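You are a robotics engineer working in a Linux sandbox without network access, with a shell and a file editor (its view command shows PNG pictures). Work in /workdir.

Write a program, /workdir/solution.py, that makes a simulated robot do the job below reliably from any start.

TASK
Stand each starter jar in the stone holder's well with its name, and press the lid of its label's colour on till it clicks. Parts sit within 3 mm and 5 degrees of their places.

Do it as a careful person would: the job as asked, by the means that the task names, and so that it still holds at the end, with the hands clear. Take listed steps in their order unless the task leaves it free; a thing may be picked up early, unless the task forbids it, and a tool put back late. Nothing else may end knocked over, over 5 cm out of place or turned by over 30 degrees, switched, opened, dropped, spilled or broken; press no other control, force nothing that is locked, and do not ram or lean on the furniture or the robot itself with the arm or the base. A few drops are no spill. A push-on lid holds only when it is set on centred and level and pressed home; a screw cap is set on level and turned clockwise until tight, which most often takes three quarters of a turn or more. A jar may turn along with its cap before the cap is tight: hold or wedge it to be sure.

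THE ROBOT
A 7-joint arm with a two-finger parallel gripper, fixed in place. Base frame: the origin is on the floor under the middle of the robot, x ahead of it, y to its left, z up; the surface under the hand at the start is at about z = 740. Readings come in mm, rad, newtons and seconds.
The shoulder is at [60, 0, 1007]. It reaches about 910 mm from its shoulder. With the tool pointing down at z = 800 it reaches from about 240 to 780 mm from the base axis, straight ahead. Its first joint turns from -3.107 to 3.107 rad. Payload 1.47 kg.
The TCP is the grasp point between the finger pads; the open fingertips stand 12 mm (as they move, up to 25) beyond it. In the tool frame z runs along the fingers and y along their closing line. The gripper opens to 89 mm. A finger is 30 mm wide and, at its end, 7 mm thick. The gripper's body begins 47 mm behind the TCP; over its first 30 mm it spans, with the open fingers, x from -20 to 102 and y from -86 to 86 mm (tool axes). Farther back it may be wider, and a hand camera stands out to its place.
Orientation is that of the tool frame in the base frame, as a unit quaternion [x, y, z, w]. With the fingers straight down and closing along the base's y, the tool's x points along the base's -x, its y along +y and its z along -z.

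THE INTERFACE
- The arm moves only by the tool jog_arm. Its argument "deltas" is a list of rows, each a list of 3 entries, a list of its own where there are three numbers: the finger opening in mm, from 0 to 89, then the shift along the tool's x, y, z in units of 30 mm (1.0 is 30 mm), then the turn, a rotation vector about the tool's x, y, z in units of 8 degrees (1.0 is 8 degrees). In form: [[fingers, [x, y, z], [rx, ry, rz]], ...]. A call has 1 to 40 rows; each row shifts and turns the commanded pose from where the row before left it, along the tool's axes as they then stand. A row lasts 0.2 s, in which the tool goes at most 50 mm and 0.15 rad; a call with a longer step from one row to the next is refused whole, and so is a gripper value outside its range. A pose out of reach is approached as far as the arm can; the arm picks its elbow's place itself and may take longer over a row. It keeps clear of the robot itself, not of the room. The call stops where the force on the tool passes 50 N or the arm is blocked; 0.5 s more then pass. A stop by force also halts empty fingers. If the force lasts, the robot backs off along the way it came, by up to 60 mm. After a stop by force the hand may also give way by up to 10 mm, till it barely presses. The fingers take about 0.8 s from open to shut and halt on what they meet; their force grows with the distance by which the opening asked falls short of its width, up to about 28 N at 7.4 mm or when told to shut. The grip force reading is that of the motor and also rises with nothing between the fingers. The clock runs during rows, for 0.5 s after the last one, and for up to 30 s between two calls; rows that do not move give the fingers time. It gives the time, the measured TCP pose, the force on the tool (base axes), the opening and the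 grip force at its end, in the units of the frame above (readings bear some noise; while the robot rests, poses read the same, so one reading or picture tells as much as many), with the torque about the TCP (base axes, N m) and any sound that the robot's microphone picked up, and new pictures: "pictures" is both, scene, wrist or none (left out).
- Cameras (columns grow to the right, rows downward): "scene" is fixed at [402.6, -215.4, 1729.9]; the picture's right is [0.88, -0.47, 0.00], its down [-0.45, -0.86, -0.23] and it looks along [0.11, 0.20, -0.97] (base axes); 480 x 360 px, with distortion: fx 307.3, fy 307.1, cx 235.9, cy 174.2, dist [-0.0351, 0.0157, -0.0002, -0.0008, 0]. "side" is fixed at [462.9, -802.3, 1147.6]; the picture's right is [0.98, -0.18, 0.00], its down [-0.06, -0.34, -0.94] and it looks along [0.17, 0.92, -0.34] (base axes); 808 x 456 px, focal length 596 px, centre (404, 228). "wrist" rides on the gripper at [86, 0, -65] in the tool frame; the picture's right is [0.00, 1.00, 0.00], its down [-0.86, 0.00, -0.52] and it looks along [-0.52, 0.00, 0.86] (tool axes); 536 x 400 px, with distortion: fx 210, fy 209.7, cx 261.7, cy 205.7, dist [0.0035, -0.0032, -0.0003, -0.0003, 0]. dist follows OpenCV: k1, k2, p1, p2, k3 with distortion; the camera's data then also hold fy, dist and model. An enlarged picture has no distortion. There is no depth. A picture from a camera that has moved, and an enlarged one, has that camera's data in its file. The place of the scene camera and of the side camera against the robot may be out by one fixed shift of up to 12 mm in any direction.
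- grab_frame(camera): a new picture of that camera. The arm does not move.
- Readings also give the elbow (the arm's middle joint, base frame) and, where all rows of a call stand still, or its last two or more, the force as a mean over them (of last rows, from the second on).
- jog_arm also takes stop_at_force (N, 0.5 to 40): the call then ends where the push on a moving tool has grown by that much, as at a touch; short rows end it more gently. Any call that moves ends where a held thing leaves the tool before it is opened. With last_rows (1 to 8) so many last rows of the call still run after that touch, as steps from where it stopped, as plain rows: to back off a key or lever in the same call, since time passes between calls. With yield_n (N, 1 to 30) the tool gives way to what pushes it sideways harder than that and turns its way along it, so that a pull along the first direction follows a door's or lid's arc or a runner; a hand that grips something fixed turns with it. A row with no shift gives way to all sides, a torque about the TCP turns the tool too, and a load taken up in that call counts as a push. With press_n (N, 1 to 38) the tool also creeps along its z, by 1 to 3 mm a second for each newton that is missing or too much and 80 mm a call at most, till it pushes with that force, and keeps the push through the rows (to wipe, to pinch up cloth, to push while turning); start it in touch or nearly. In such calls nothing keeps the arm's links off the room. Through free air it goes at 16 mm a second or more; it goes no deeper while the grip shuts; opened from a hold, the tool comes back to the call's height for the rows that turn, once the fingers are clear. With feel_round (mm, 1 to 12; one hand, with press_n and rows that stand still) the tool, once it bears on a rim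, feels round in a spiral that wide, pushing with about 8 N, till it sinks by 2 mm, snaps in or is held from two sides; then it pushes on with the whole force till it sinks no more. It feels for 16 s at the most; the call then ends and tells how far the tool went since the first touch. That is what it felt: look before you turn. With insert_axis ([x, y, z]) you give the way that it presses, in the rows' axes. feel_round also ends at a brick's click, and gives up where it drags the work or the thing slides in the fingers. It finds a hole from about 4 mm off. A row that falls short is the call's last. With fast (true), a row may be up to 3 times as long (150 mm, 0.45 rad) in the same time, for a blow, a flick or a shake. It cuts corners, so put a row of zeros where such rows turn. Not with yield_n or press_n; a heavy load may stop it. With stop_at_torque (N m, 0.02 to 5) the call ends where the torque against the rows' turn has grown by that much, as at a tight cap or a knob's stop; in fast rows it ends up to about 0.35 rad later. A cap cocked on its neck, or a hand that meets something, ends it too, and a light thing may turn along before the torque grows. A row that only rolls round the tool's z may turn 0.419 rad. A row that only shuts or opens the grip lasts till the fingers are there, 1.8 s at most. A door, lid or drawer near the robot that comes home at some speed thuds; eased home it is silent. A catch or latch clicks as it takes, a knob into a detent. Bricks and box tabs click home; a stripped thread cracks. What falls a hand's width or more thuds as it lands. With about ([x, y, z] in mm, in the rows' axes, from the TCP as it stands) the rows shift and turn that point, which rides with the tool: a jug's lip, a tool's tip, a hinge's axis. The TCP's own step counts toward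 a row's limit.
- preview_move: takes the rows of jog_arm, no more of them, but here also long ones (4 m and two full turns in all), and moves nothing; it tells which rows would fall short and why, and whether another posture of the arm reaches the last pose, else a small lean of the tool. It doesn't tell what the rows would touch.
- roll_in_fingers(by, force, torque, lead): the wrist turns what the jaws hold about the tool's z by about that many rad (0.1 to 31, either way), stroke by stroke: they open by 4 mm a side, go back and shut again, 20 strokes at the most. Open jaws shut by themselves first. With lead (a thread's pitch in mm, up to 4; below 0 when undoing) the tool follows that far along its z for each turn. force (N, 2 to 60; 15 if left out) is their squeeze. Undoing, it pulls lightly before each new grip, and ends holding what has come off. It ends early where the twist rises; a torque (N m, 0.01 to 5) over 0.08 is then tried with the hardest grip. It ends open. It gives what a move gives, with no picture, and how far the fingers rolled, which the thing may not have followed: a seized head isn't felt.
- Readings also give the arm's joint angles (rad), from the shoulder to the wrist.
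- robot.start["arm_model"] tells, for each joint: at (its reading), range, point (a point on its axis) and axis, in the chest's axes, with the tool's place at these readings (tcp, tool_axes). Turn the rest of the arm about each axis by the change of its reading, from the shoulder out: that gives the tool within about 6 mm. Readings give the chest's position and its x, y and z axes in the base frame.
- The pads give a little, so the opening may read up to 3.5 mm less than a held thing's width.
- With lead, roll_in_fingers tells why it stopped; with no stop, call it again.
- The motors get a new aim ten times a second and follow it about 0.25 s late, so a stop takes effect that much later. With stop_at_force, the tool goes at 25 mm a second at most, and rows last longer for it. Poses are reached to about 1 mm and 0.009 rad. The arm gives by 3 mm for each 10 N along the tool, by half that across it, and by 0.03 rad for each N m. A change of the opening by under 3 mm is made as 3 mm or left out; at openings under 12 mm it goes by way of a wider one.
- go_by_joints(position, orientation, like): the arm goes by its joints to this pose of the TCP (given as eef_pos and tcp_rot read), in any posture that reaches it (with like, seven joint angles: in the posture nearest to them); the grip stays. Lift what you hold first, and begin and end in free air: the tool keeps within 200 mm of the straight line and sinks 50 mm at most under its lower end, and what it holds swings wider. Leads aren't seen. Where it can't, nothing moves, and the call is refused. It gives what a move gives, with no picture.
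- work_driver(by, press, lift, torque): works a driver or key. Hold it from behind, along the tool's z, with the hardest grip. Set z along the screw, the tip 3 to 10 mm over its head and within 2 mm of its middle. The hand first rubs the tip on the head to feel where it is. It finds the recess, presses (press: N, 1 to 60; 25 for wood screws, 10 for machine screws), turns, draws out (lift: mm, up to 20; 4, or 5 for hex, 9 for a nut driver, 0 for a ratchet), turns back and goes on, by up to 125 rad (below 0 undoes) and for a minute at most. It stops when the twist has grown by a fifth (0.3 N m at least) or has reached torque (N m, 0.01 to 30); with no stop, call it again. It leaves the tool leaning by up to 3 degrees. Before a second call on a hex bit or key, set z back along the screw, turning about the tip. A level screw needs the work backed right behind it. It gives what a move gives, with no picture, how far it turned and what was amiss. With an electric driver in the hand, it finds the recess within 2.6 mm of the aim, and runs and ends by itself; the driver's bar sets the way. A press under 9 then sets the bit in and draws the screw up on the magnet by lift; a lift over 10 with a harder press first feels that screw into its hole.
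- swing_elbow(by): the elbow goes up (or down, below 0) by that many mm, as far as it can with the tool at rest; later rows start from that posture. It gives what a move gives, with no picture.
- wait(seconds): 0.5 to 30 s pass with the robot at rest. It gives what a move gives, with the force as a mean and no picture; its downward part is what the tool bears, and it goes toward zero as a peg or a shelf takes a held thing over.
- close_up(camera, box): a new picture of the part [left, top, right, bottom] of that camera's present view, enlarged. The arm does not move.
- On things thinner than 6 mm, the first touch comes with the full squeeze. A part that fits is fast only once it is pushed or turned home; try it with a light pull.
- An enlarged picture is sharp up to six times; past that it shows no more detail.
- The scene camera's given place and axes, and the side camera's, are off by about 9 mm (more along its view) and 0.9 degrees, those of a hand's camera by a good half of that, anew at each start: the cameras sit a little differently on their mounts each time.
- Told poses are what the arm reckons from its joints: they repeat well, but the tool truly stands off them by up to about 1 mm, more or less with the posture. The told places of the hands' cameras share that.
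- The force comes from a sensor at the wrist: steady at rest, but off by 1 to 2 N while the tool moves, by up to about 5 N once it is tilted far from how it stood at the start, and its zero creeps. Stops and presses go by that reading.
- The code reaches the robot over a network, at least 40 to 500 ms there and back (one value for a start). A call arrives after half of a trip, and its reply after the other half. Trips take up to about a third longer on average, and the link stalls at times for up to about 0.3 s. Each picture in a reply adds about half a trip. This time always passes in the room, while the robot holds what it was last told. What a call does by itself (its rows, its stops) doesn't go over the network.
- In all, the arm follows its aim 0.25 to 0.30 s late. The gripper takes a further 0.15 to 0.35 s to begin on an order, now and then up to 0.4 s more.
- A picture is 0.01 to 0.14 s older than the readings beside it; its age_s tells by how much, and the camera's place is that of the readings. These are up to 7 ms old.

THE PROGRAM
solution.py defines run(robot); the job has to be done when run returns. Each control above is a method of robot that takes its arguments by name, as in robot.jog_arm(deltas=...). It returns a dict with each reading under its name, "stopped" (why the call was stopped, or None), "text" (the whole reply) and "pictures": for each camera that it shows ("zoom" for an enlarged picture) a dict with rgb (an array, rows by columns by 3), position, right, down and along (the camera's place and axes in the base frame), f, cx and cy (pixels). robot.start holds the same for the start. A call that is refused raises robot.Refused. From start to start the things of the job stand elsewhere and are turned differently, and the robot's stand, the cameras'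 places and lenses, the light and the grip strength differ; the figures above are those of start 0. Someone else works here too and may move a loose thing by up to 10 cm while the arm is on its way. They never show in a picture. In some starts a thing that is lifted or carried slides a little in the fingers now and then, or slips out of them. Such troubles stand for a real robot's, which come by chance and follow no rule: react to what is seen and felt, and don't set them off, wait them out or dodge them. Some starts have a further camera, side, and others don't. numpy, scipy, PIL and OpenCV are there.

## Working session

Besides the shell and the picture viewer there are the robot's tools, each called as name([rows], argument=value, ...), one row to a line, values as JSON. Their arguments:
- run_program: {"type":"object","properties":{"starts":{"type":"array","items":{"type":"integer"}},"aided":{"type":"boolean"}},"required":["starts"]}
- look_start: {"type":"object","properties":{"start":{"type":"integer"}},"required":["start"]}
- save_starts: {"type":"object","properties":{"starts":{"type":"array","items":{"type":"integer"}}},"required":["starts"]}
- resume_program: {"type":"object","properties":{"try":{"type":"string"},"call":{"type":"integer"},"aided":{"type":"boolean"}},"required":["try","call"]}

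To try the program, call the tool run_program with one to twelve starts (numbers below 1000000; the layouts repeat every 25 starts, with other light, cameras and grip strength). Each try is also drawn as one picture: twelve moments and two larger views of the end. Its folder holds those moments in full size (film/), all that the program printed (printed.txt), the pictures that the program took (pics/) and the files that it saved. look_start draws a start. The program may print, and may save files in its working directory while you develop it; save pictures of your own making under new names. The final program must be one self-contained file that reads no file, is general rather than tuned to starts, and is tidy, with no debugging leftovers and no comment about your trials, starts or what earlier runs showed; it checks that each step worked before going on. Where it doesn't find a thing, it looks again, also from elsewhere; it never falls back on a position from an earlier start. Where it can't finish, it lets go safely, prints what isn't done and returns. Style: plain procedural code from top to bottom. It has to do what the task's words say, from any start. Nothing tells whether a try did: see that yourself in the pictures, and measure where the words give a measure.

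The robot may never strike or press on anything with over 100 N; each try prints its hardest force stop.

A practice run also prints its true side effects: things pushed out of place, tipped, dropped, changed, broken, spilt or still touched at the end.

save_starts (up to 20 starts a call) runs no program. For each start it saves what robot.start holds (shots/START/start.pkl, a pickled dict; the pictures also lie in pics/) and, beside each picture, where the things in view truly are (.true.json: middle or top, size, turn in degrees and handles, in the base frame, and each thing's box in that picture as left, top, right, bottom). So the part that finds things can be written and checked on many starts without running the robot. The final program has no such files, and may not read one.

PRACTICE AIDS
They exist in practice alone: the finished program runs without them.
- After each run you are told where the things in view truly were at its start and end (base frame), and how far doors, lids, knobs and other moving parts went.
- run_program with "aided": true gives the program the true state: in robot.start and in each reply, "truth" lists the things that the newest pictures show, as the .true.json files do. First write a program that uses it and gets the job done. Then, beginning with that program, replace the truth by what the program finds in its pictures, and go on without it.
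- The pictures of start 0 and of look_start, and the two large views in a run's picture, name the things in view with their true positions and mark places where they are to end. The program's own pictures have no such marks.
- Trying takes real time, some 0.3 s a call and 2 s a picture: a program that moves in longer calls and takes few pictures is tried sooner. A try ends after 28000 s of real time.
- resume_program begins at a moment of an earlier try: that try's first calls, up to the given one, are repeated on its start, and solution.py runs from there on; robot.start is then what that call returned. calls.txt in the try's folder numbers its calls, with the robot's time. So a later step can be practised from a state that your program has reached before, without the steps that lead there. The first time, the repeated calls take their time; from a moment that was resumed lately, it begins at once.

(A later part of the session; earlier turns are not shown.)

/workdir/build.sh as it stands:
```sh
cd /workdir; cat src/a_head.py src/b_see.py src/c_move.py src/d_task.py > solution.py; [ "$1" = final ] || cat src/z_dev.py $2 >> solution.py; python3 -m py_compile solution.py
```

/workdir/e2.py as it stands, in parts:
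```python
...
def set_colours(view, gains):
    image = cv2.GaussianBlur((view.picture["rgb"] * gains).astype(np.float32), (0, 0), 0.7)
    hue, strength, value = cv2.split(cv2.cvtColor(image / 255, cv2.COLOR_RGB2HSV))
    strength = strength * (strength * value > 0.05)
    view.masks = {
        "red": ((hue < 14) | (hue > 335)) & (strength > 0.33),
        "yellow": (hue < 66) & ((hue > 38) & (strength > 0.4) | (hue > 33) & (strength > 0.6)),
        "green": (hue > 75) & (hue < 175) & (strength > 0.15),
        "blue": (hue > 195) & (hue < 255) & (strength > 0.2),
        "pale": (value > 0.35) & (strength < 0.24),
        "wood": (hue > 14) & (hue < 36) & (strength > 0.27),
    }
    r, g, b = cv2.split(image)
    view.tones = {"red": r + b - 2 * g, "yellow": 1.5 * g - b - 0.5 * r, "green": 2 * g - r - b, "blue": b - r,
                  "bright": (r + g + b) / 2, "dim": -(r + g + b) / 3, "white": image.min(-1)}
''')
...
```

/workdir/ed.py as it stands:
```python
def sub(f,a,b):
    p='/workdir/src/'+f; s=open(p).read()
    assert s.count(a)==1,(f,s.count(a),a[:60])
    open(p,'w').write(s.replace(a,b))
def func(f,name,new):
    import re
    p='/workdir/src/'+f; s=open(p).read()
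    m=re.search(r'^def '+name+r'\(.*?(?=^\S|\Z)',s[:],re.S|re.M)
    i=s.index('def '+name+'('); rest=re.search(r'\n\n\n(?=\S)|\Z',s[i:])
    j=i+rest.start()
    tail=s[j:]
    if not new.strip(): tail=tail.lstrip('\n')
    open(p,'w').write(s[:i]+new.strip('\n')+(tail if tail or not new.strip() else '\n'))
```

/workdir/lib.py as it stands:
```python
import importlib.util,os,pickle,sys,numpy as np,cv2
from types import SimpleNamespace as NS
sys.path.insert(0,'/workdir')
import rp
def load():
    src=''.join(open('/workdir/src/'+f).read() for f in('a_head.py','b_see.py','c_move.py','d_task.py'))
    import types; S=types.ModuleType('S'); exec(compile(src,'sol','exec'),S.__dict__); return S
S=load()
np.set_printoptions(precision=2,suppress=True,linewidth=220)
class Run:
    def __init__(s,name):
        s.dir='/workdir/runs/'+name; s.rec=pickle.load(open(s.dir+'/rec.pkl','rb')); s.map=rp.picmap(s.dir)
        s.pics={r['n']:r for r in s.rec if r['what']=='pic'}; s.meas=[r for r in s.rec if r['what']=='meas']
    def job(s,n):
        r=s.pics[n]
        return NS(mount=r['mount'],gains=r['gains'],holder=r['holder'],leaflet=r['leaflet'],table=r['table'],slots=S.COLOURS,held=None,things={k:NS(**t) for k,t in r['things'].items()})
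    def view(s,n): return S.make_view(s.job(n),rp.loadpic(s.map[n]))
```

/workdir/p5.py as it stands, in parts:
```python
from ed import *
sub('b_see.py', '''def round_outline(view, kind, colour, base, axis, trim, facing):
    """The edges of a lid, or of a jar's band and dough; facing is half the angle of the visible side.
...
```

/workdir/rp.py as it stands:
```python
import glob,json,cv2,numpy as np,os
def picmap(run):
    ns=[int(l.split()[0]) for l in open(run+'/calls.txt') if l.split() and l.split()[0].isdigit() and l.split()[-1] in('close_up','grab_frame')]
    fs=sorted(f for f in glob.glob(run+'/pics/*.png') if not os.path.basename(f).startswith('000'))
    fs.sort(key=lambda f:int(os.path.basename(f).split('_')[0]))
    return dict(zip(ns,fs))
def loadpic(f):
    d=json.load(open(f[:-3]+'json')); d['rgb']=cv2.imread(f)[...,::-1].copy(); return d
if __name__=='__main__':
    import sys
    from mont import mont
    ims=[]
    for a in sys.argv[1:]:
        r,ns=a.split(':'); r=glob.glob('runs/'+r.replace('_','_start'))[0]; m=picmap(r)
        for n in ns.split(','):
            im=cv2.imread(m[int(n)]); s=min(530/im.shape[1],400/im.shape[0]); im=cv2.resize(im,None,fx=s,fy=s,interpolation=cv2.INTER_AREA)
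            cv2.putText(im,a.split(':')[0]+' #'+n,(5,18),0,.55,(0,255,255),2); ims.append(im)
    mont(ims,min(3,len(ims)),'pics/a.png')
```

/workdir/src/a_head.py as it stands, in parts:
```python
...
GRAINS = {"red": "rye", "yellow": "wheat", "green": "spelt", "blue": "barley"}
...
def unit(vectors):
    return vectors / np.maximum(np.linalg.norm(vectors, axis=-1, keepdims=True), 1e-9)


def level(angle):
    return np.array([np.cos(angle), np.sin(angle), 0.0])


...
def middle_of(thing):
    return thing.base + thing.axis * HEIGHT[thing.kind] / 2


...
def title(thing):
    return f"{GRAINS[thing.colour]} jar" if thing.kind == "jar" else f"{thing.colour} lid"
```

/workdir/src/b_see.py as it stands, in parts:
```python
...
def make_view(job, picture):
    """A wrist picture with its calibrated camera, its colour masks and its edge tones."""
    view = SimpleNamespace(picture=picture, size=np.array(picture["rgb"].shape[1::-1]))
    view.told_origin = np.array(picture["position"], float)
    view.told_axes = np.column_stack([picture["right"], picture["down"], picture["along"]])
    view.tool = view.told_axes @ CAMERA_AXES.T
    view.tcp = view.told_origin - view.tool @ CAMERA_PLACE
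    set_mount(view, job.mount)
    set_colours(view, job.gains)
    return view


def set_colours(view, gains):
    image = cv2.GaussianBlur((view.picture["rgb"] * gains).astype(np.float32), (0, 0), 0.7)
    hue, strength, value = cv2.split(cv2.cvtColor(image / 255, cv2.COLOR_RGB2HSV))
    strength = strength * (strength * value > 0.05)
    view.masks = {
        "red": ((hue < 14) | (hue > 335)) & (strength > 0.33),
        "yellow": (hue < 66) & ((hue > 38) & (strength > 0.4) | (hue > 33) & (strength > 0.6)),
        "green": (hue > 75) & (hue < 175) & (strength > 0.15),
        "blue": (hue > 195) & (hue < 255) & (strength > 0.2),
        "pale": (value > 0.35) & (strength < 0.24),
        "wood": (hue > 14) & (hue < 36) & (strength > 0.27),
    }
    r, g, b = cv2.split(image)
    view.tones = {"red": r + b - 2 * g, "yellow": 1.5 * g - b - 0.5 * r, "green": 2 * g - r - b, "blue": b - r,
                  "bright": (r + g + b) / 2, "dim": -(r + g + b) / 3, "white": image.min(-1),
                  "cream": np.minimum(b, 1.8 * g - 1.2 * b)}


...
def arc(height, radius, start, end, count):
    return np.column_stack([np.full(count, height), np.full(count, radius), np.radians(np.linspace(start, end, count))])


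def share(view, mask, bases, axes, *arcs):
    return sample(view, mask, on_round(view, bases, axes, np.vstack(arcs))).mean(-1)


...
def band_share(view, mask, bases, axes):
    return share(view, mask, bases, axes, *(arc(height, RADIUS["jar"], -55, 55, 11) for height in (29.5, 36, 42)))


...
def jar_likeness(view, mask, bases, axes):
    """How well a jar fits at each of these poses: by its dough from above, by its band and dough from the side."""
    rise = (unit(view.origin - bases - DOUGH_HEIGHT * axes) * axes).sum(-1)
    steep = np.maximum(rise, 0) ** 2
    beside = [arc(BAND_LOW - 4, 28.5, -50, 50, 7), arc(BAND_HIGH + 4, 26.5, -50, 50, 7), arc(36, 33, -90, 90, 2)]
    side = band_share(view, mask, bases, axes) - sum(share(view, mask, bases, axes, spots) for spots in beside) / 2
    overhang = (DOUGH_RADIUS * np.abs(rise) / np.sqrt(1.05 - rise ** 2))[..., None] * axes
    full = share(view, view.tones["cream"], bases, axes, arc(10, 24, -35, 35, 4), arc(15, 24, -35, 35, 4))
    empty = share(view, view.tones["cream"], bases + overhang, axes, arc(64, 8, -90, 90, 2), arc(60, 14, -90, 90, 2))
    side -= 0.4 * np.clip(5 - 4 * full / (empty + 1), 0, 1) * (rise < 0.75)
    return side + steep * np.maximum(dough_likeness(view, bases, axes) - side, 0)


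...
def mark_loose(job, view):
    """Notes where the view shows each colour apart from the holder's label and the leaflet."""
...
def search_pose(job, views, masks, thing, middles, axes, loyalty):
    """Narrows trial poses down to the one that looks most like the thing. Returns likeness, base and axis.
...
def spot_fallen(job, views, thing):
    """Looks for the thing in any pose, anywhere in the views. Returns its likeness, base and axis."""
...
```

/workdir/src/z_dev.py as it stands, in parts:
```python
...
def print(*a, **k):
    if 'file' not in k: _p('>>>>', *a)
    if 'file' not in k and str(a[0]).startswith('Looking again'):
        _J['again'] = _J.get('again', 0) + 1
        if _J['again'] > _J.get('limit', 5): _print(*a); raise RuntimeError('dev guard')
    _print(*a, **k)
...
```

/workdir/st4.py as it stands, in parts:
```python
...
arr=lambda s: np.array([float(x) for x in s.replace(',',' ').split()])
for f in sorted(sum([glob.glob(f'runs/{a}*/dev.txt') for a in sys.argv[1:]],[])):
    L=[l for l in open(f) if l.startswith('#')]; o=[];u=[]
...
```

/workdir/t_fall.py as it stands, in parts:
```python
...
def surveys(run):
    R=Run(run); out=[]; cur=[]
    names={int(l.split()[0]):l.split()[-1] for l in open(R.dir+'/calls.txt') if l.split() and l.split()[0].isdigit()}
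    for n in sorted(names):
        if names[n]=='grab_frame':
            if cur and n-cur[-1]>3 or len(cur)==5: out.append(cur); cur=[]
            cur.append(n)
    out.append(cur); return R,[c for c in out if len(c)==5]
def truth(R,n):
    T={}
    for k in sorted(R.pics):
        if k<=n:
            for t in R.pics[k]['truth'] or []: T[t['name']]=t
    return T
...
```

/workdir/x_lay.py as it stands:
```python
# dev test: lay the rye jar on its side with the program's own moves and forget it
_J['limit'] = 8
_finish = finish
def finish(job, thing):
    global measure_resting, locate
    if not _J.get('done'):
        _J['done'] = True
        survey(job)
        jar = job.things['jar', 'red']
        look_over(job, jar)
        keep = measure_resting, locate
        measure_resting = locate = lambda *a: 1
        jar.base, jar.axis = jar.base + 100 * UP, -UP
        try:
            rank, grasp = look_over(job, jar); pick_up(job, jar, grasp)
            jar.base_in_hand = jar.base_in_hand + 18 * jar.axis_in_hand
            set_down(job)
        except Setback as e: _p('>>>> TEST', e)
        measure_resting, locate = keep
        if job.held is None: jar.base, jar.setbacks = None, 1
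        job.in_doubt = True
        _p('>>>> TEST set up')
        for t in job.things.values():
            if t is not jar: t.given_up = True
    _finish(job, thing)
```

```bash
cd /workdir && cat > t_tone.py <<'E'
from t_fall import *
import sys
variants={'min':lambda r,g,b:np.minimum(b,1.8*g-1.2*b),'3g2b':lambda r,g,b:3*g-2*b,'white':lambda r,g,b:np.minimum(np.minimum(r,g),b),'g':lambda r,g,b:g}
for run in sys.argv[1:]:
    R,ss=surveys(run); seen=set()
    for ns in ss[1:]:
        job=R.job(ns[-1]); T=truth(R,ns[-1]); views=None
        for (kind,c),t in job.things.items():
            if kind!='jar' or t.placed or t.given_up: continue
            tr=T[S.GRAINS[c]+' starter jar']
            if tr['tilt']<5 or (c,tuple(tr['centre'])) in seen: continue
            seen.add((c,tuple(tr['centre'])))
            if views is None:
                views=[S.make_view(job,rp.loadpic(R.map[n])) for n in ns]
                for v in views: S.mark_loose(job,v)
            print(run,ns[0],S.title(t),tr['centre'],tr['tilt'])
            for name,f in variants.items():
                for v in views:
                    im=cv2.GaussianBlur((v.picture['rgb']*job.gains).astype(np.float32),(0,0),0.7)
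                    v.tones['cream']=f(*cv2.split(im))
                r=S.spot_fallen(job,views,t)
                print('    ',name,'%.2f'%r[0],None if r[1] is None else ((r[1]+41*r[2]-tr['centre']).round(),r[2].round(1)))
E
timeout 550 python3 t_tone.py 021_start8 021_start11 021_start16 020_start8 020_start11 020_start16 020_start6 017_start0 018_start17 2>&1
```

```text
021_start8 33 rye jar [490.0, -290.0, 767.0] 90
     min 0.60 (array([ 8., 10., -0.]), array([0.7, 0.7, 0. ]))
     3g2b 0.61 (array([ 9., 10., -0.]), array([ 0.7,  0.7, -0. ]))
     white 0.63 (array([ 8., 10., -0.]), array([0.8, 0.7, 0. ]))
     g 0.63 (array([ 8.,  9., -0.]), array([ 0.7,  0.7, -0. ]))
021_start8 145 rye jar [631.0, 329.0, 781.0] 180
     min 0.34 (array([ 5.,  7., -1.]), array([-0., -0.,  1.]))
     3g2b 0.34 (array([ 5.,  7., -1.]), array([-0., -0.,  1.]))
     white 0.34 (array([ 5.,  7., -1.]), array([-0., -0.,  1.]))
     g 0.34 (array([ 5.,  7., -1.]), array([-0., -0.,  1.]))
021_start8 335 rye jar [633.0, 330.0, 781.0] 180
     min 0.33 (array([ 2.,  8., -1.]), array([0., 0., 1.]))
     3g2b 0.33 (array([ 2.,  8., -1.]), array([-0., -0.,  1.]))
     white 0.33 (array([ 2.,  8., -1.]), array([0., 0., 1.]))
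     g 0.33 (array([ 2.,  8., -1.]), array([0., 0., 1.]))
021_start11 35 rye jar [449.0, -226.0, 767.0] 90
     min 0.70 (array([ 2., -3., -1.]), array([-0.7, -0.7,  0. ]))
     3g2b 0.71 (array([ 2., -2., -1.]), array([-0.7, -0.7,  0. ]))
     white 0.69 (array([ 8.,  8., -1.]), array([ 0.7,  0.7, -0. ]))
     g 0.60 (array([ 8.,  9., -1.]), array([0.7, 0.8, 0. ]))
021_start16 34 rye jar [440.0, -297.0, 767.0] 90
     min 0.76 (array([ 0., -1.,  0.]), array([ 0.4,  0.9, -0. ]))
     3g2b 0.76 (array([-1., -0.,  0.]), array([0.4, 0.9, 0. ]))
     white 0.72 (array([ 2., -1.,  0.]), array([ 0.4,  0.9, -0. ]))
     g 0.76 (array([-0., -1.,  0.]), array([ 0.4,  0.9, -0. ]))
020_start8 35 rye jar [508.0, -257.0, 767.0] 90
     min 0.63 (array([-0.,  0., -1.]), array([-0.7, -0.7,  0. ]))
     3g2b 0.64 (array([-0.,  1., -1.]), array([-0.7, -0.7,  0. ]))
     white 0.59 (array([ 4., 11., 13.]), array([-0.,  0.,  1.]))
     g 0.58 (array([ 4., 11., 13.]), array([ 0., -0.,  1.]))
020_start11 34 rye jar [449.0, -224.0, 767.0] 90
     min 0.72 (array([ 2., -2., -1.]), array([-0.7, -0.7, -0. ]))
     3g2b 0.72 (array([ 2., -2., -1.]), array([-0.7, -0.7, -0. ]))
     white 0.70 (array([ 8.,  7., -1.]), array([ 0.7,  0.7, -0. ]))
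     g 0.62 (array([ 8.,  8., -1.]), array([0.7, 0.7, 0. ]))
020_start11 76 rye jar [454.0, -225.0, 767.0] 90
     min 0.68 (array([ 1.,  0., -1.]), array([-0.6, -0.8,  0. ]))
     3g2b 0.68 (array([-1.,  2., -1.]), array([-0.6, -0.8, -0. ]))
     white 0.66 (array([ 8., 11., -1.]), array([ 0.7,  0.7, -0. ]))
     g 0.59 (array([ 8., 12., -1.]), array([ 0.7,  0.7, -0. ]))
020_start11 105 rye jar [663.0, 274.0, 767.0] 90
     min 0.42 (array([ -1., -10.,  -1.]), array([ 1. , -0.1, -0. ]))
     3g2b 0.43 (array([-1., -7., -1.]), array([ 1. , -0.1, -0. ]))
     white 0.37 (array([-11.,   3.,  -1.]), array([-1. , -0.1,  0. ]))
     g 0.42 (array([ -1., -10.,  -1.]), array([ 1. , -0.1,  0. ]))
020_start11 164 rye jar [518.0, 313.0, 767.0] 90
     min 0.78 (array([ 2., -4., -1.]), array([1. , 0.1, 0. ]))
     3g2b 0.78 (array([ 0., -4., -1.]), array([ 1. ,  0.2, -0. ]))
     white 0.67 (array([  2., -11.,  -1.]), array([1. , 0.1, 0. ]))
     g 0.71 (array([ 1., -4., -1.]), array([1. , 0.1, 0. ]))
020_start16 33 rye jar [441.0, -299.0, 767.0] 90
     min 0.75 (array([-1., -1.,  0.]), array([0.3, 0.9, 0. ]))
     3g2b 0.76 (array([-1.,  1.,  0.]), array([ 0.4,  0.9, -0. ]))
     white 0.68 (array([-1., -1.,  0.]), array([0.3, 0.9, 0. ]))
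     g 0.77 (array([-1.,  1.,  0.]), array([ 0.4,  0.9, -0. ]))
020_start16 117 rye jar [442.0, -298.0, 767.0] 90
     min 0.75 (array([-0.,  1.,  0.]), array([0.4, 0.9, 0. ]))
     3g2b 0.76 (array([-0.,  1.,  0.]), array([ 0.4,  0.9, -0. ]))
     white 0.71 (array([1., 0., 0.]), array([ 0.3,  0.9, -0. ]))
     g 0.75 (array([-0.,  1.,  0.]), array([ 0.4,  0.9, -0. ]))
020_start16 137 rye jar [450.0, -292.0, 767.0] 90
     min 0.78 (array([-0.,  1.,  0.]), array([-0.,  1., -0.]))
     3g2b 0.78 (array([-1.,  0.,  0.]), array([-0.,  1.,  0.]))
     white 0.74 (array([0., 0., 0.]), array([-0.,  1., -0.]))
     g 0.78 (array([-1.,  0.,  0.]), array([-0.,  1., -0.]))
020_start6 33 rye jar [488.0, -289.0, 767.0] 90
     min 0.76 (array([ 9., 10., -2.]), array([ 0.7,  0.7, -0. ]))
     3g2b 0.75 (array([ 9.,  9., -2.]), array([ 0.7,  0.7, -0. ]))
     white 0.77 (array([ 8.,  6., -2.]), array([ 0.8,  0.6, -0. ]))
     g 0.77 (array([ 9.,  9., -2.]), array([0.7, 0.7, 0. ]))
017_start0 50 wheat jar [579.0, -213.0, 767.0] 90
     min 1.00 (array([ 1., -2., -1.]), array([-1. , -0.2,  0. ]))
     3g2b 1.00 (array([-0.,  1., -1.]), array([-1. , -0.2, -0. ]))
     white 1.00 (array([-1., -0., -1.]), array([-1. , -0.1, -0. ]))
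     g 1.00 (array([ 0., -1., -1.]), array([-1. , -0.1, -0. ]))
017_start0 120 wheat jar [553.0, -315.0, 767.0] 90
     min 1.00 (array([-0.,  1., -1.]), array([-1. , -0.3,  0. ]))
     3g2b 1.00 (array([ 1.,  1., -1.]), array([-0.9, -0.4,  0. ]))
     white 1.00 (array([ 1., -1., -1.]), array([-0.9, -0.3,  0. ]))
     g 1.00 (array([ 0., -1., -1.]), array([-1. , -0.3,  0. ]))
017_start0 270 barley jar [616.0, -27.0, 787.0] 20
     min 0.83 (array([ 1.,  2., -7.]), array([-0., -0.,  1.]))
     3g2b 0.83 (array([ 1.,  2., -7.]), array([-0., -0.,  1.]))
     white 0.83 (array([ 1.,  2., -7.]), array([-0., -0.,  1.]))
     g 0.83 (array([ 1.,  2., -7.]), array([-0., -0.,  1.]))
018_start17 93 spelt jar [272.0, -160.0, 767.0] 90
     min 0.37 (array([ 20., -18.,  13.]), array([ 0., -0.,  1.]))
     3g2b 0.37 (array([ 20., -18.,  13.]), array([0., 0., 1.]))
     white 0.37 (array([ 20., -18.,  13.]), array([-0.,  0.,  1.]))
     g 0.37 (array([ 20., -18.,  13.]), array([0., 0., 1.]))
018_start17 195 spelt jar [270.0, -161.0, 767.0] 90
     min 0.38 (array([ 18., -20.,  13.]), array([0., 0., 1.]))
     3g2b 0.38 (array([ 18., -21.,  13.]), array([-0., -0.,  1.]))
     white 0.38 (array([ 18., -20.,  13.]), array([-0., -0.,  1.]))
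     g 0.38 (array([ 18., -21.,  13.]), array([0., 0., 1.]))
```

```bash
cd /workdir && python3 rp.py 021_8:33,35,41,43,46,55
```

```text
(no output)
```

View /workdir/pics/a.png

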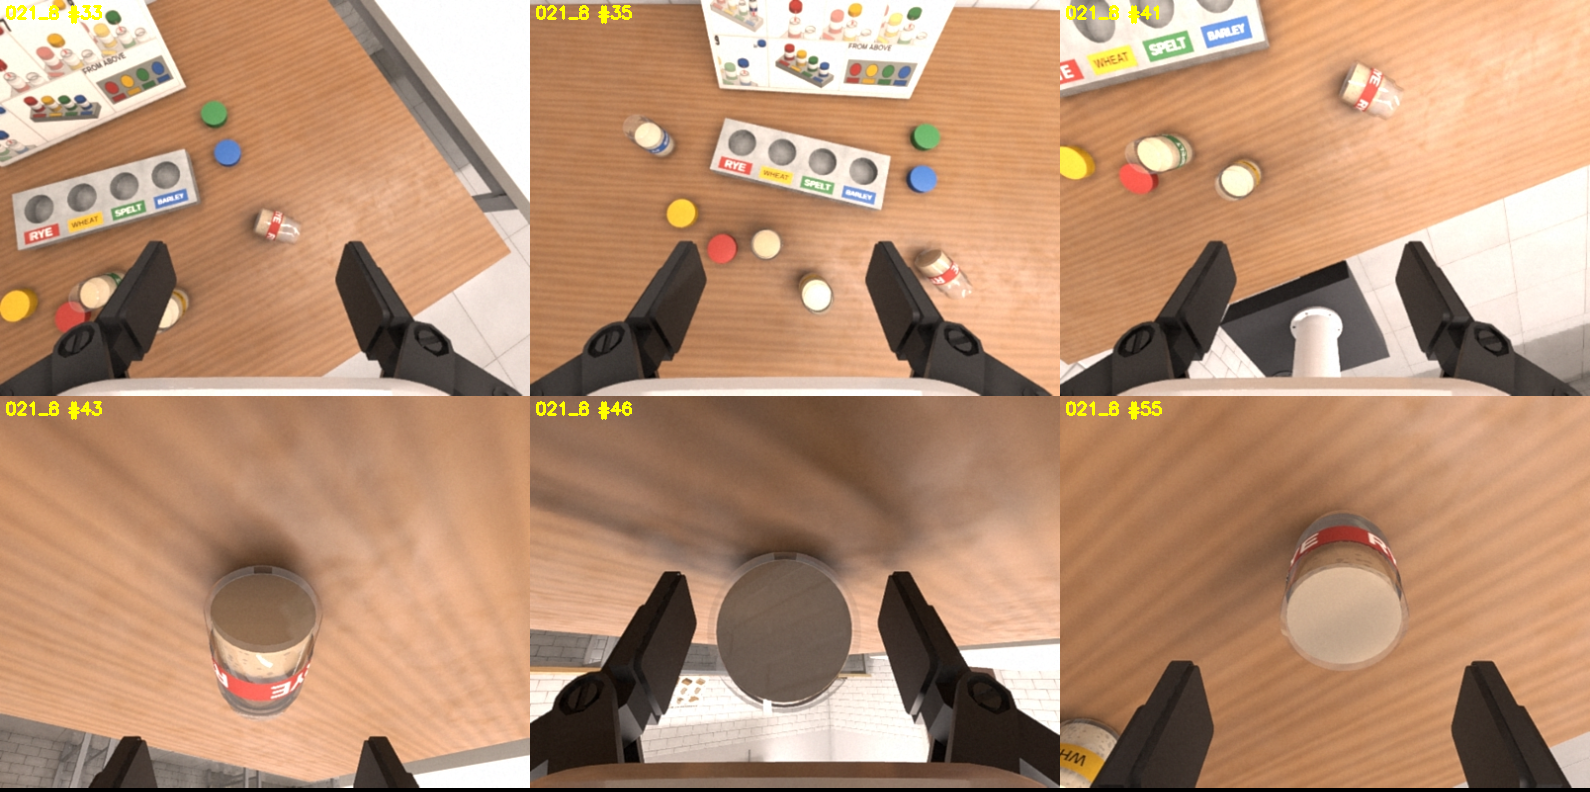

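```bash
cd /workdir && cat > t_tone2.py <<'E'
from t_fall import *
import sys
cases=[('021_start8',33,'red',(-.7,-.7)),('021_start11',35,'red',(-.7,-.7)),('021_start16',34,'red',(.4,.9)),('020_start8',35,'red',(-.7,-.7)),
('020_start11',105,'red',(1,-.1)),('020_start11',164,'red',(1,.15)),('020_start6',33,'red',(-.7,-.7)),('017_start0',50,'yellow',(-1,-.2)),('017_start0',120,'yellow',(-1,-.3))]
for run,n0,c,d in cases:
    R,ss=surveys(run); ns=[s for s in ss if s[0]==n0][0]
    job=R.job(ns[-1]); T=truth(R,ns[-1]); tr=T[S.GRAINS[c]+' starter jar']
    ax=S.unit(np.r_[d,0.]); base=np.array(tr['centre'])-41*ax
    print(run,n0)
    for n in ns:
        v=S.make_view(job,rp.loadpic(R.map[n]))
        rise=S.unit(v.origin-base-52*ax)@ax
        bs=S.band_share(v,v.masks[c],base,ax)
        if bs<0.3: continue
        over=24.2*abs(rise)/np.sqrt(1.05-rise**2)*ax
        im=cv2.GaussianBlur((v.picture['rgb']*job.gains).astype(np.float32),(0,0),0.7)
        full=np.array([S.share(v,im[...,k],base,ax,S.arc(10,24,-35,35,4),S.arc(15,24,-35,35,4)) for k in range(3)])
        emp=np.array([S.share(v,im[...,k],base+over,ax,S.arc(64,8,-90,90,2),S.arc(60,14,-90,90,2)) for k in range(3)])
        h=lambda x:(x[1]-x[2])/(x[0]-x[2])
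        print('   %d rise %.2f band %.2f'%(n,rise,bs),full.round(),emp.round(),'hue %.2f %.2f'%(h(full),h(emp)),'g/r %.2f %.2f'%(full[1]/full[0],emp[1]/emp[0]), 'gr %.1f %.1f'%(2*full[1]-full[0]-full[2],2*emp[1]-emp[0]-emp[2]))
E
python3 t_tone2.py
```

```text
021_start8 33
   33 rise -0.10 band 0.55 [216. 193. 167.] [210. 201. 197.] hue 0.54 0.32 g/r 0.90 0.96 gr 3.8 -4.6
   35 rise -0.53 band 0.52 [227. 225. 206.] [234. 205. 187.] hue 0.94 0.38 g/r 0.99 0.87 gr 17.7 -11.4
   39 rise -0.59 band 0.52 [215. 211. 193.] [227. 197. 178.] hue 0.82 0.39 g/r 0.98 0.87 gr 14.1 -11.0
   41 rise -0.20 band 0.52 [238. 243. 219.] [236. 224. 216.] hue 1.30 0.41 g/r 1.02 0.95 gr 29.0 -3.5
021_start11 35
   35 rise -0.08 band 0.70 [170. 152. 130.] [173. 162. 158.] hue 0.54 0.23 g/r 0.89 0.94 gr 3.0 -7.8
   41 rise -0.62 band 0.70 [173. 155. 136.] [158. 136. 121.] hue 0.51 0.38 g/r 0.90 0.86 gr 1.0 -8.7
   43 rise -0.19 band 0.67 [183. 163. 139.] [164. 151. 146.] hue 0.54 0.26 g/r 0.89 0.92 gr 3.4 -8.7
021_start16 34
   34 rise 0.13 band 0.73 [183. 164. 143.] [131. 123. 120.] hue 0.52 0.24 g/r 0.90 0.94 gr 1.9 -5.6
   36 rise 0.62 band 0.61 [190. 172. 151.] [109.  94.  86.] hue 0.53 0.35 g/r 0.90 0.86 gr 2.7 -7.2
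   40 rise 0.78 band 0.52 [204. 182. 163.] [121. 105.  95.] hue 0.47 0.38 g/r 0.89 0.87 gr -2.9 -6.0
   42 rise 0.28 band 0.76 [185. 164. 142.] [135. 126. 123.] hue 0.52 0.25 g/r 0.89 0.93 gr 1.5 -5.9
020_start8 35
   35 rise -0.01 band 0.61 [192. 172. 148.] [182. 172. 169.] hue 0.53 0.20 g/r 0.89 0.94 gr 3.0 -7.6
   37 rise -0.48 band 0.55 [233. 235. 212.] [230. 202. 186.] hue 1.09 0.36 g/r 1.01 0.88 gr 24.8 -12.2
   39 rise -0.55 band 0.45 [226. 223. 206.] [14. 14. 14.] hue 0.84 0.76 g/r 0.99 1.00 gr 13.7 0.1
   41 rise -0.55 band 0.52 [224. 219. 203.] [229. 198. 178.] hue 0.79 0.40 g/r 0.98 0.87 gr 11.8 -10.5
   43 rise -0.11 band 0.61 [234. 219. 188.] [210. 195. 190.] hue 0.67 0.27 g/r 0.94 0.93 gr 15.2 -9.5
020_start11 105
   107 rise -0.16 band 0.58 [173. 153. 130.] [135. 122. 117.] hue 0.54 0.28 g/r 0.89 0.91 gr 3.4 -7.8
   109 rise -0.40 band 0.58 [180. 159. 135.] [139. 119. 109.] hue 0.54 0.36 g/r 0.89 0.86 gr 3.4 -8.6
020_start11 164
   166 rise -0.01 band 0.67 [177. 157. 134.] [138. 126. 121.] hue 0.53 0.25 g/r 0.89 0.91 gr 2.1 -8.5
   168 rise -0.09 band 0.76 [148. 132. 113.] [121. 111. 108.] hue 0.54 0.23 g/r 0.89 0.91 gr 2.7 -7.2
   170 rise -0.15 band 0.67 [140. 125. 107.] [124. 114. 110.] hue 0.53 0.28 g/r 0.89 0.92 gr 1.7 -6.4
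   172 rise -0.18 band 0.52 [139. 123. 105.] [72. 66. 64.] hue 0.52 0.27 g/r 0.88 0.92 gr 1.3 -3.5
020_start6 33
   33 rise -0.12 band 0.61 [193. 172. 149.] [179. 167. 164.] hue 0.52 0.21 g/r 0.89 0.93 gr 1.7 -8.8
   35 rise -0.55 band 0.55 [205. 188. 169.] [181. 157. 143.] hue 0.54 0.36 g/r 0.92 0.86 gr 2.9 -10.6
   39 rise -0.60 band 0.52 [178. 162. 145.] [171. 146. 130.] hue 0.51 0.39 g/r 0.91 0.85 gr 0.6 -9.3
   41 rise -0.22 band 0.58 [195. 176. 154.] [170. 155. 149.] hue 0.53 0.29 g/r 0.90 0.91 gr 2.3 -9.1
017_start0 50
   50 rise 0.18 band 1.00 [210. 198. 178.] [134. 123. 120.] hue 0.64 0.25 g/r 0.95 0.92 gr 9.1 -7.1
   52 rise -0.08 band 0.97 [228. 221. 201.] [185. 168. 160.] hue 0.75 0.32 g/r 0.97 0.91 gr 13.4 -9.4
   54 rise -0.03 band 0.91 [215. 204. 183.] [187. 166. 154.] hue 0.66 0.35 g/r 0.95 0.89 gr 10.3 -9.7
   56 rise -0.02 band 0.97 [205. 193. 172.] [177. 157. 145.] hue 0.63 0.37 g/r 0.94 0.88 gr 8.9 -8.7
   58 rise 0.19 band 1.00 [240. 236. 217.] [183. 171. 167.] hue 0.82 0.26 g/r 0.98 0.93 gr 15.1 -7.9
017_start0 120
   120 rise 0.06 band 1.00 [216. 204. 183.] [148. 134. 129.] hue 0.65 0.30 g/r 0.95 0.91 gr 9.5 -7.9
   122 rise -0.22 band 1.00 [230. 223. 208.] [184. 165. 155.] hue 0.67 0.33 g/r 0.97 0.89 gr 7.6 -10.0
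   126 rise -0.16 band 0.48 [37. 33. 28.] [134. 118. 109.] hue 0.54 0.34 g/r 0.89 0.88 gr 0.7 -8.1
   128 rise 0.03 band 1.00 [249. 247. 237.] [195. 177. 170.] hue 0.84 0.28 g/r 0.99 0.91 gr 8.5 -10.8
```

```bash
cd /workdir && PYTHONPATH=. python3 - <<'E'
from ed import *
sub('b_see.py','''image.min(-1),
                  "cream": np.minimum(b, 1.8 * g - 1.2 * b)}''','''image.min(-1)}''')
sub('b_see.py','''    full = share(view, view.tones["cream"], bases,''','''    full = share(view, view.tones["green"], bases,''')
sub('b_see.py','''    empty = share(view, view.tones["cream"], bases + overhang''','''    empty = share(view, view.tones["green"], bases + overhang''')
sub('b_see.py','''np.clip(5 - 4 * full / (empty + 1), 0, 1) * (rise < 0.75)''','''np.clip(1 - (full - empty) / 6, 0, 1) * (rise < 0.75)''')
E
sed -i 's/^variants=.*/variants={"now":lambda r,g,b:g}/' t_tone.py; timeout 550 python3 t_tone.py 021_start8 021_start11 021_start16 020_start8 020_start11 020_start16 020_start6 017_start0 018_start17 2>&1; cat t_loc.py t_loc2.py
```

```text
021_start8 33 rye jar [490.0, -290.0, 767.0] 90
     now 0.64 (array([ 0.,  1., -0.]), array([-0.8, -0.7, -0. ]))
021_start8 145 rye jar [631.0, 329.0, 781.0] 180
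     now 0.34 (array([ 5.,  7., -1.]), array([-0., -0.,  1.]))
021_start8 335 rye jar [633.0, 330.0, 781.0] 180
     now 0.33 (array([ 2.,  8., -1.]), array([-0., -0.,  1.]))
021_start11 35 rye jar [449.0, -226.0, 767.0] 90
     now 0.74 (array([ 1., -1., -1.]), array([-0.7, -0.7, -0. ]))
021_start16 34 rye jar [440.0, -297.0, 767.0] 90
     now 0.76 (array([ 1., -1.,  0.]), array([0.4, 0.9, 0. ]))
020_start8 35 rye jar [508.0, -257.0, 767.0] 90
     now 0.69 (array([ 1., -1., -1.]), array([-0.7, -0.7,  0. ]))
020_start11 34 rye jar [449.0, -224.0, 767.0] 90
     now 0.74 (array([ 1., -2., -1.]), array([-0.7, -0.7, -0. ]))
020_start11 76 rye jar [454.0, -225.0, 767.0] 90
     now 0.70 (array([-0.,  2., -1.]), array([-0.6, -0.8,  0. ]))
020_start11 105 rye jar [663.0, 274.0, 767.0] 90
     now 0.35 (array([-11.,  -4.,  13.]), array([0., 0., 1.]))
020_start11 164 rye jar [518.0, 313.0, 767.0] 90
     now 0.79 (array([ 0., -4., -1.]), array([1. , 0.1, 0. ]))
020_start16 33 rye jar [441.0, -299.0, 767.0] 90
     now 0.76 (array([-1.,  0.,  0.]), array([ 0.4,  0.9, -0. ]))
020_start16 117 rye jar [442.0, -298.0, 767.0] 90
     now 0.75 (array([-2., -0.,  0.]), array([0.4, 0.9, 0. ]))
020_start16 137 rye jar [450.0, -292.0, 767.0] 90
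     now 0.78 (array([-1.,  0.,  0.]), array([-0.,  1., -0.]))
020_start6 33 rye jar [488.0, -289.0, 767.0] 90
     now 0.76 (array([ 0.,  0., -2.]), array([-0.8, -0.7, -0. ]))
017_start0 50 wheat jar [579.0, -213.0, 767.0] 90
     now 1.00 (array([-1.,  1., -1.]), array([-1. , -0.1,  0. ]))
017_start0 120 wheat jar [553.0, -315.0, 767.0] 90
     now 1.00 (array([ 1.,  2., -1.]), array([-1. , -0.3,  0. ]))
017_start0 270 barley jar [616.0, -27.0, 787.0] 20
     now 0.83 (array([ 1.,  2., -7.]), array([-0., -0.,  1.]))
018_start17 93 spelt jar [272.0, -160.0, 767.0] 90
     now 0.34 (array([ 25., -20.,  13.]), array([0., 0., 1.]))
018_start17 195 spelt jar [270.0, -161.0, 767.0] 90
     now 0.37 (array([-0., -1., -1.]), array([ 0.5, -0.9, -0. ]))
from t_fall import *
for a in sys.argv[1:]:
    run,c,ns=a.split(':'); R=Run(run)
    for n in map(int,ns.split(',')):
        job=R.job(n); v=R.view(n); t=job.things['jar',c]; tr=truth(R,n)[S.GRAINS[c]+' starter jar']
        f=S.search_pose(job,[v],[v.masks[c]],t,np.tile(S.middle_of(t),(74,1)),np.repeat([t.axis,*(S.level(a) for a in np.radians(range(0,360,10)))],2,axis=0),0.2)
        print(run,n,'before',(S.middle_of(t)-tr['centre']).round(),t.axis.round(2),'after %.2f'%f[0],(f[1]+41*f[2]-tr['centre']).round(),f[2].round(2),tr['tilt'],tr['yaw'])
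from t_fall import *
R=Run('020_start8'); c='red'
ns=[n for n in sorted(R.pics) if R.pics[n]['things']['jar',c]['base'] is not None and abs(R.pics[n]['things']['jar',c]['axis'][2])<.01 and 'dist' not in rp.loadpic(R.map[n])]
for n in ns[:3]:
    job=R.job(n); v=R.view(n); t=job.things['jar',c]; m=v.masks[c]
    f=S.search_pose(job,[v],[m],t,np.tile(S.middle_of(t),(2,1)),np.tile(t.axis,(2,1)),0.2)
    for b,a in((t.base,t.axis),f[1:]):
        print(n,a.round(2),'like %.2f dough %.2f band %.2f rise %.2f'%(S.jar_likeness(v,m,b,a),S.dough_likeness(v,b,a),S.band_share(v,m,b,a),S.unit(v.origin-b-52*a)@a))
print(ns[:3]); os.system('python3 rp.py 020_8:'+','.join(map(str,ns[:3])))
```

```bash
cd /workdir && cat > t_loc3.py <<'E'
from t_fall import *
for run in sys.argv[1:]:
    R=Run(run)
    L=open(R.dir+'/dev.txt').read().split('\n')
    for n in sorted(R.pics):
        for (k,c),t in R.pics[n]['things'].items():
            if k!='jar' or t['base'] is None or abs(t['axis'][2])>.1: continue
            pic=rp.loadpic(R.map[n])
            if 'dist' in pic: continue
            tr=truth(R,n)[S.GRAINS[c]+' starter jar']
            d=np.array(pic['position'])-tr['centre']
            if tr['tilt']!=90 or tr['centre'][2]>770 or not 120<d[2]<220 or np.linalg.norm(d)>250: continue
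            job=R.job(n); v=R.view(n); t=job.things['jar',c]
            f=S.search_pose(job,[v],[v.masks[c]],t,np.tile(S.middle_of(t),(74,1)),np.repeat([t.axis,*(S.level(a) for a in np.radians(range(0,360,10)))],2,axis=0),0.2)
            print(run,n,c,'before',(S.middle_of(t)-tr['centre']).round(),t.axis.round(2),'after %.2f'%f[0],(f[1]+41*f[2]-tr['centre']).round(),f[2].round(2))
E
timeout 500 python3 t_loc3.py 021_start8 021_start11 021_start16 020_start8 020_start11 020_start16 020_start6 017_start0 018_start17 2>&1 | head -50; sh build.sh dev x_lay.py
```

```text
020_start11 143 red before [-0.  2. -1.] [ 1.    0.05 -0.  ] after 0.88 [ 3. -0. -1.] [1.   0.05 0.  ]
020_start11 156 red before [-9. -4. -1.] [-0.97 -0.26  0.  ] after 0.88 [-2. -1. -1.] [ 0.96  0.27 -0.  ]
020_start11 160 red before [-9. -3. -1.] [-0.98 -0.2  -0.  ] after 0.91 [-1. -1. -1.] [ 0.96  0.27 -0.  ]
020_start11 176 red before [-9. -4. -1.] [-0.96 -0.27 -0.  ] after 0.88 [-2. -1. -1.] [ 0.96  0.27 -0.  ]
020_start11 180 red before [-9. -3. -1.] [-0.97 -0.23 -0.  ] after 0.91 [ 2. -2. -1.] [ 0.99  0.16 -0.  ]
020_start11 196 red before [-8. -4. -1.] [-0.97 -0.24 -0.  ] after 0.88 [ 3. -4. -1.] [0.97 0.25 0.  ]
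020_start11 200 red before [-9. -4. -1.] [-0.97 -0.25 -0.  ] after 0.88 [-1. -1. -1.] [ 0.96  0.28 -0.  ]
020_start11 216 red before [-8. -4. -1.] [-0.97 -0.25  0.  ] after 0.91 [ 3. -1. -1.] [ 0.98  0.21 -0.  ]
020_start11 220 red before [-9. -4. -1.] [-0.96 -0.27  0.  ] after 0.88 [-1. -1. -1.] [ 0.96  0.29 -0.  ]
020_start16 209 red before [ 3. -2.  0.] [-0.  1.  0.] after 0.91 [4. 3. 0.] [-0.03  1.   -0.  ]
017_start0 95 yellow before [ 0. -2.  3.] [-0.99 -0.14 -0.08] after 1.00 [-1.  1. -1.] [-0.99 -0.14  0.  ]
```

run_program(starts=[8,6,11], aided=true)

```text
start 8: the program ran to its end; ended at 213 s after 102 calls; force stops 0; side effects: none; picture: runs/022_start8/film.png
truly, at the start (base frame, mm): jar holder middle [702.0, -29.0, 756.0], turned -104.0 degrees; rye starter jar middle [516.0, -281.0, 781.0], turned 6.0 degrees; wheat starter jar middle [460.0, -51.0, 781.0], turned 165.0 degrees; spelt starter jar middle [545.0, 35.0, 781.0], turned -149.0 degrees; barley starter jar middle [750.0, 263.0, 781.0], turned -101.0 degrees; red lid middle [535.0, 124.0, 748.0], turned -179.0 degrees; yellow lid middle [604.0, 207.0, 748.0], turned 107.0 degrees; green lid middle [766.0, -296.0, 748.0], turned -67.0 degrees; blue lid middle [674.0, -279.0, 748.0], turned -52.0 degrees
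truly, at the end (base frame, mm): jar holder middle [702.0, -29.0, 756.0], turned -104.0 degrees; rye starter jar middle [743.0, 89.0, 793.0], turned -63.0 degrees; wheat starter jar middle [460.0, -51.0, 781.0], turned 165.0 degrees; spelt starter jar middle [545.0, 35.0, 781.0], turned -149.0 degrees; barley starter jar middle [750.0, 263.0, 781.0], turned -101.0 degrees; red lid middle [535.0, 124.0, 748.0], turned -179.0 degrees; yellow lid middle [604.0, 207.0, 748.0], turned 107.0 degrees; green lid middle [766.0, -296.0, 748.0], turned -67.0 degrees; blue lid middle [674.0, -279.0, 748.0], turned -52.0 degrees
Looking again: the rye jar is not where it was.
Looking again: the rye jar is not where it was.
Not in place: red lid, yellow lid, green lid, blue lid, wheat jar, spelt jar, barley jar.

start 6: the program ran to its end; ended at 172 s after 75 calls; force stops 0; side effects: none; picture: runs/022_start6/film.png
truly, at the start (base frame, mm): jar holder middle [680.0, -50.0, 756.0], turned -90.0 degrees; rye starter jar middle [510.0, -253.0, 781.0], turned -128.0 degrees; wheat starter jar middle [559.0, -152.0, 781.0], turned -177.0 degrees; spelt starter jar middle [617.0, 171.0, 781.0], turned 20.0 degrees; barley starter jar middle [861.0, 154.0, 781.0], turned -57.0 degrees; red lid middle [528.0, 17.0, 748.0], turned 178.0 degrees; yellow lid middle [554.0, 252.0, 748.0], turned 178.0 degrees; green lid middle [659.0, -283.0, 748.0], turned 122.0 degrees; blue lid middle [405.0, 79.0, 748.0], turned 136.0 degrees
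truly, at the end (base frame, mm): jar holder middle [680.0, -50.0, 756.0], turned -90.0 degrees; rye starter jar middle [692.0, 74.0, 793.0], turned 156.0 degrees; wheat starter jar middle [559.0, -152.0, 781.0], turned -177.0 degrees; spelt starter jar middle [617.0, 171.0, 781.0], turned 20.0 degrees; barley starter jar middle [861.0, 154.0, 781.0], turned -57.0 degrees; red lid middle [528.0, 17.0, 748.0], turned 178.0 degrees; yellow lid middle [554.0, 252.0, 748.0], turned 178.0 degrees; green lid middle [659.0, -283.0, 748.0], turned 122.0 degrees; blue lid middle [405.0, 79.0, 748.0], turned 136.0 degrees
Not in place: red lid, yellow lid, green lid, blue lid, wheat jar, spelt jar, barley jar.

start 11: the program ran to its end; ended at 223 s after 98 calls; force stops 0; side effects: none; picture: runs/022_start11/film.png
truly, at the start (base frame, mm): jar holder middle [702.0, -45.0, 756.0], turned -94.0 degrees; rye starter jar middle [432.0, -171.0, 781.0], turned -11.0 degrees; wheat starter jar middle [586.0, -415.0, 781.0], turned -108.0 degrees; spelt starter jar middle [503.0, -89.0, 781.0], turned -158.0 degrees; barley starter jar middle [546.0, 189.0, 781.0], turned -54.0 degrees; red lid middle [561.0, 43.0, 748.0], turned -58.0 degrees; yellow lid middle [727.0, 191.0, 748.0], turned -14.0 degrees; green lid middle [759.0, -286.0, 748.0], turned -179.0 degrees; blue lid middle [561.0, -183.0, 748.0], turned 80.0 degrees
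truly, at the end (base frame, mm): jar holder middle [702.0, -45.0, 756.0], turned -94.0 degrees; rye starter jar middle [722.0, 77.0, 793.0], turned -68.0 degrees; wheat starter jar middle [586.0, -415.0, 781.0], turned -108.0 degrees; spelt starter jar middle [503.0, -89.0, 781.0], turned -158.0 degrees; barley starter jar middle [546.0, 189.0, 781.0], turned -54.0 degrees; red lid middle [561.0, 43.0, 748.0], turned -58.0 degrees; yellow lid middle [727.0, 191.0, 748.0], turned -14.0 degrees; green lid middle [759.0, -286.0, 748.0], turned -179.0 degrees; blue lid middle [561.0, -183.0, 748.0], turned 80.0 degrees
Looking again: the rye jar slipped out of the fingers.
Not in place: red lid, yellow lid, green lid, blue lid, wheat jar, spelt jar, barley jar.
```

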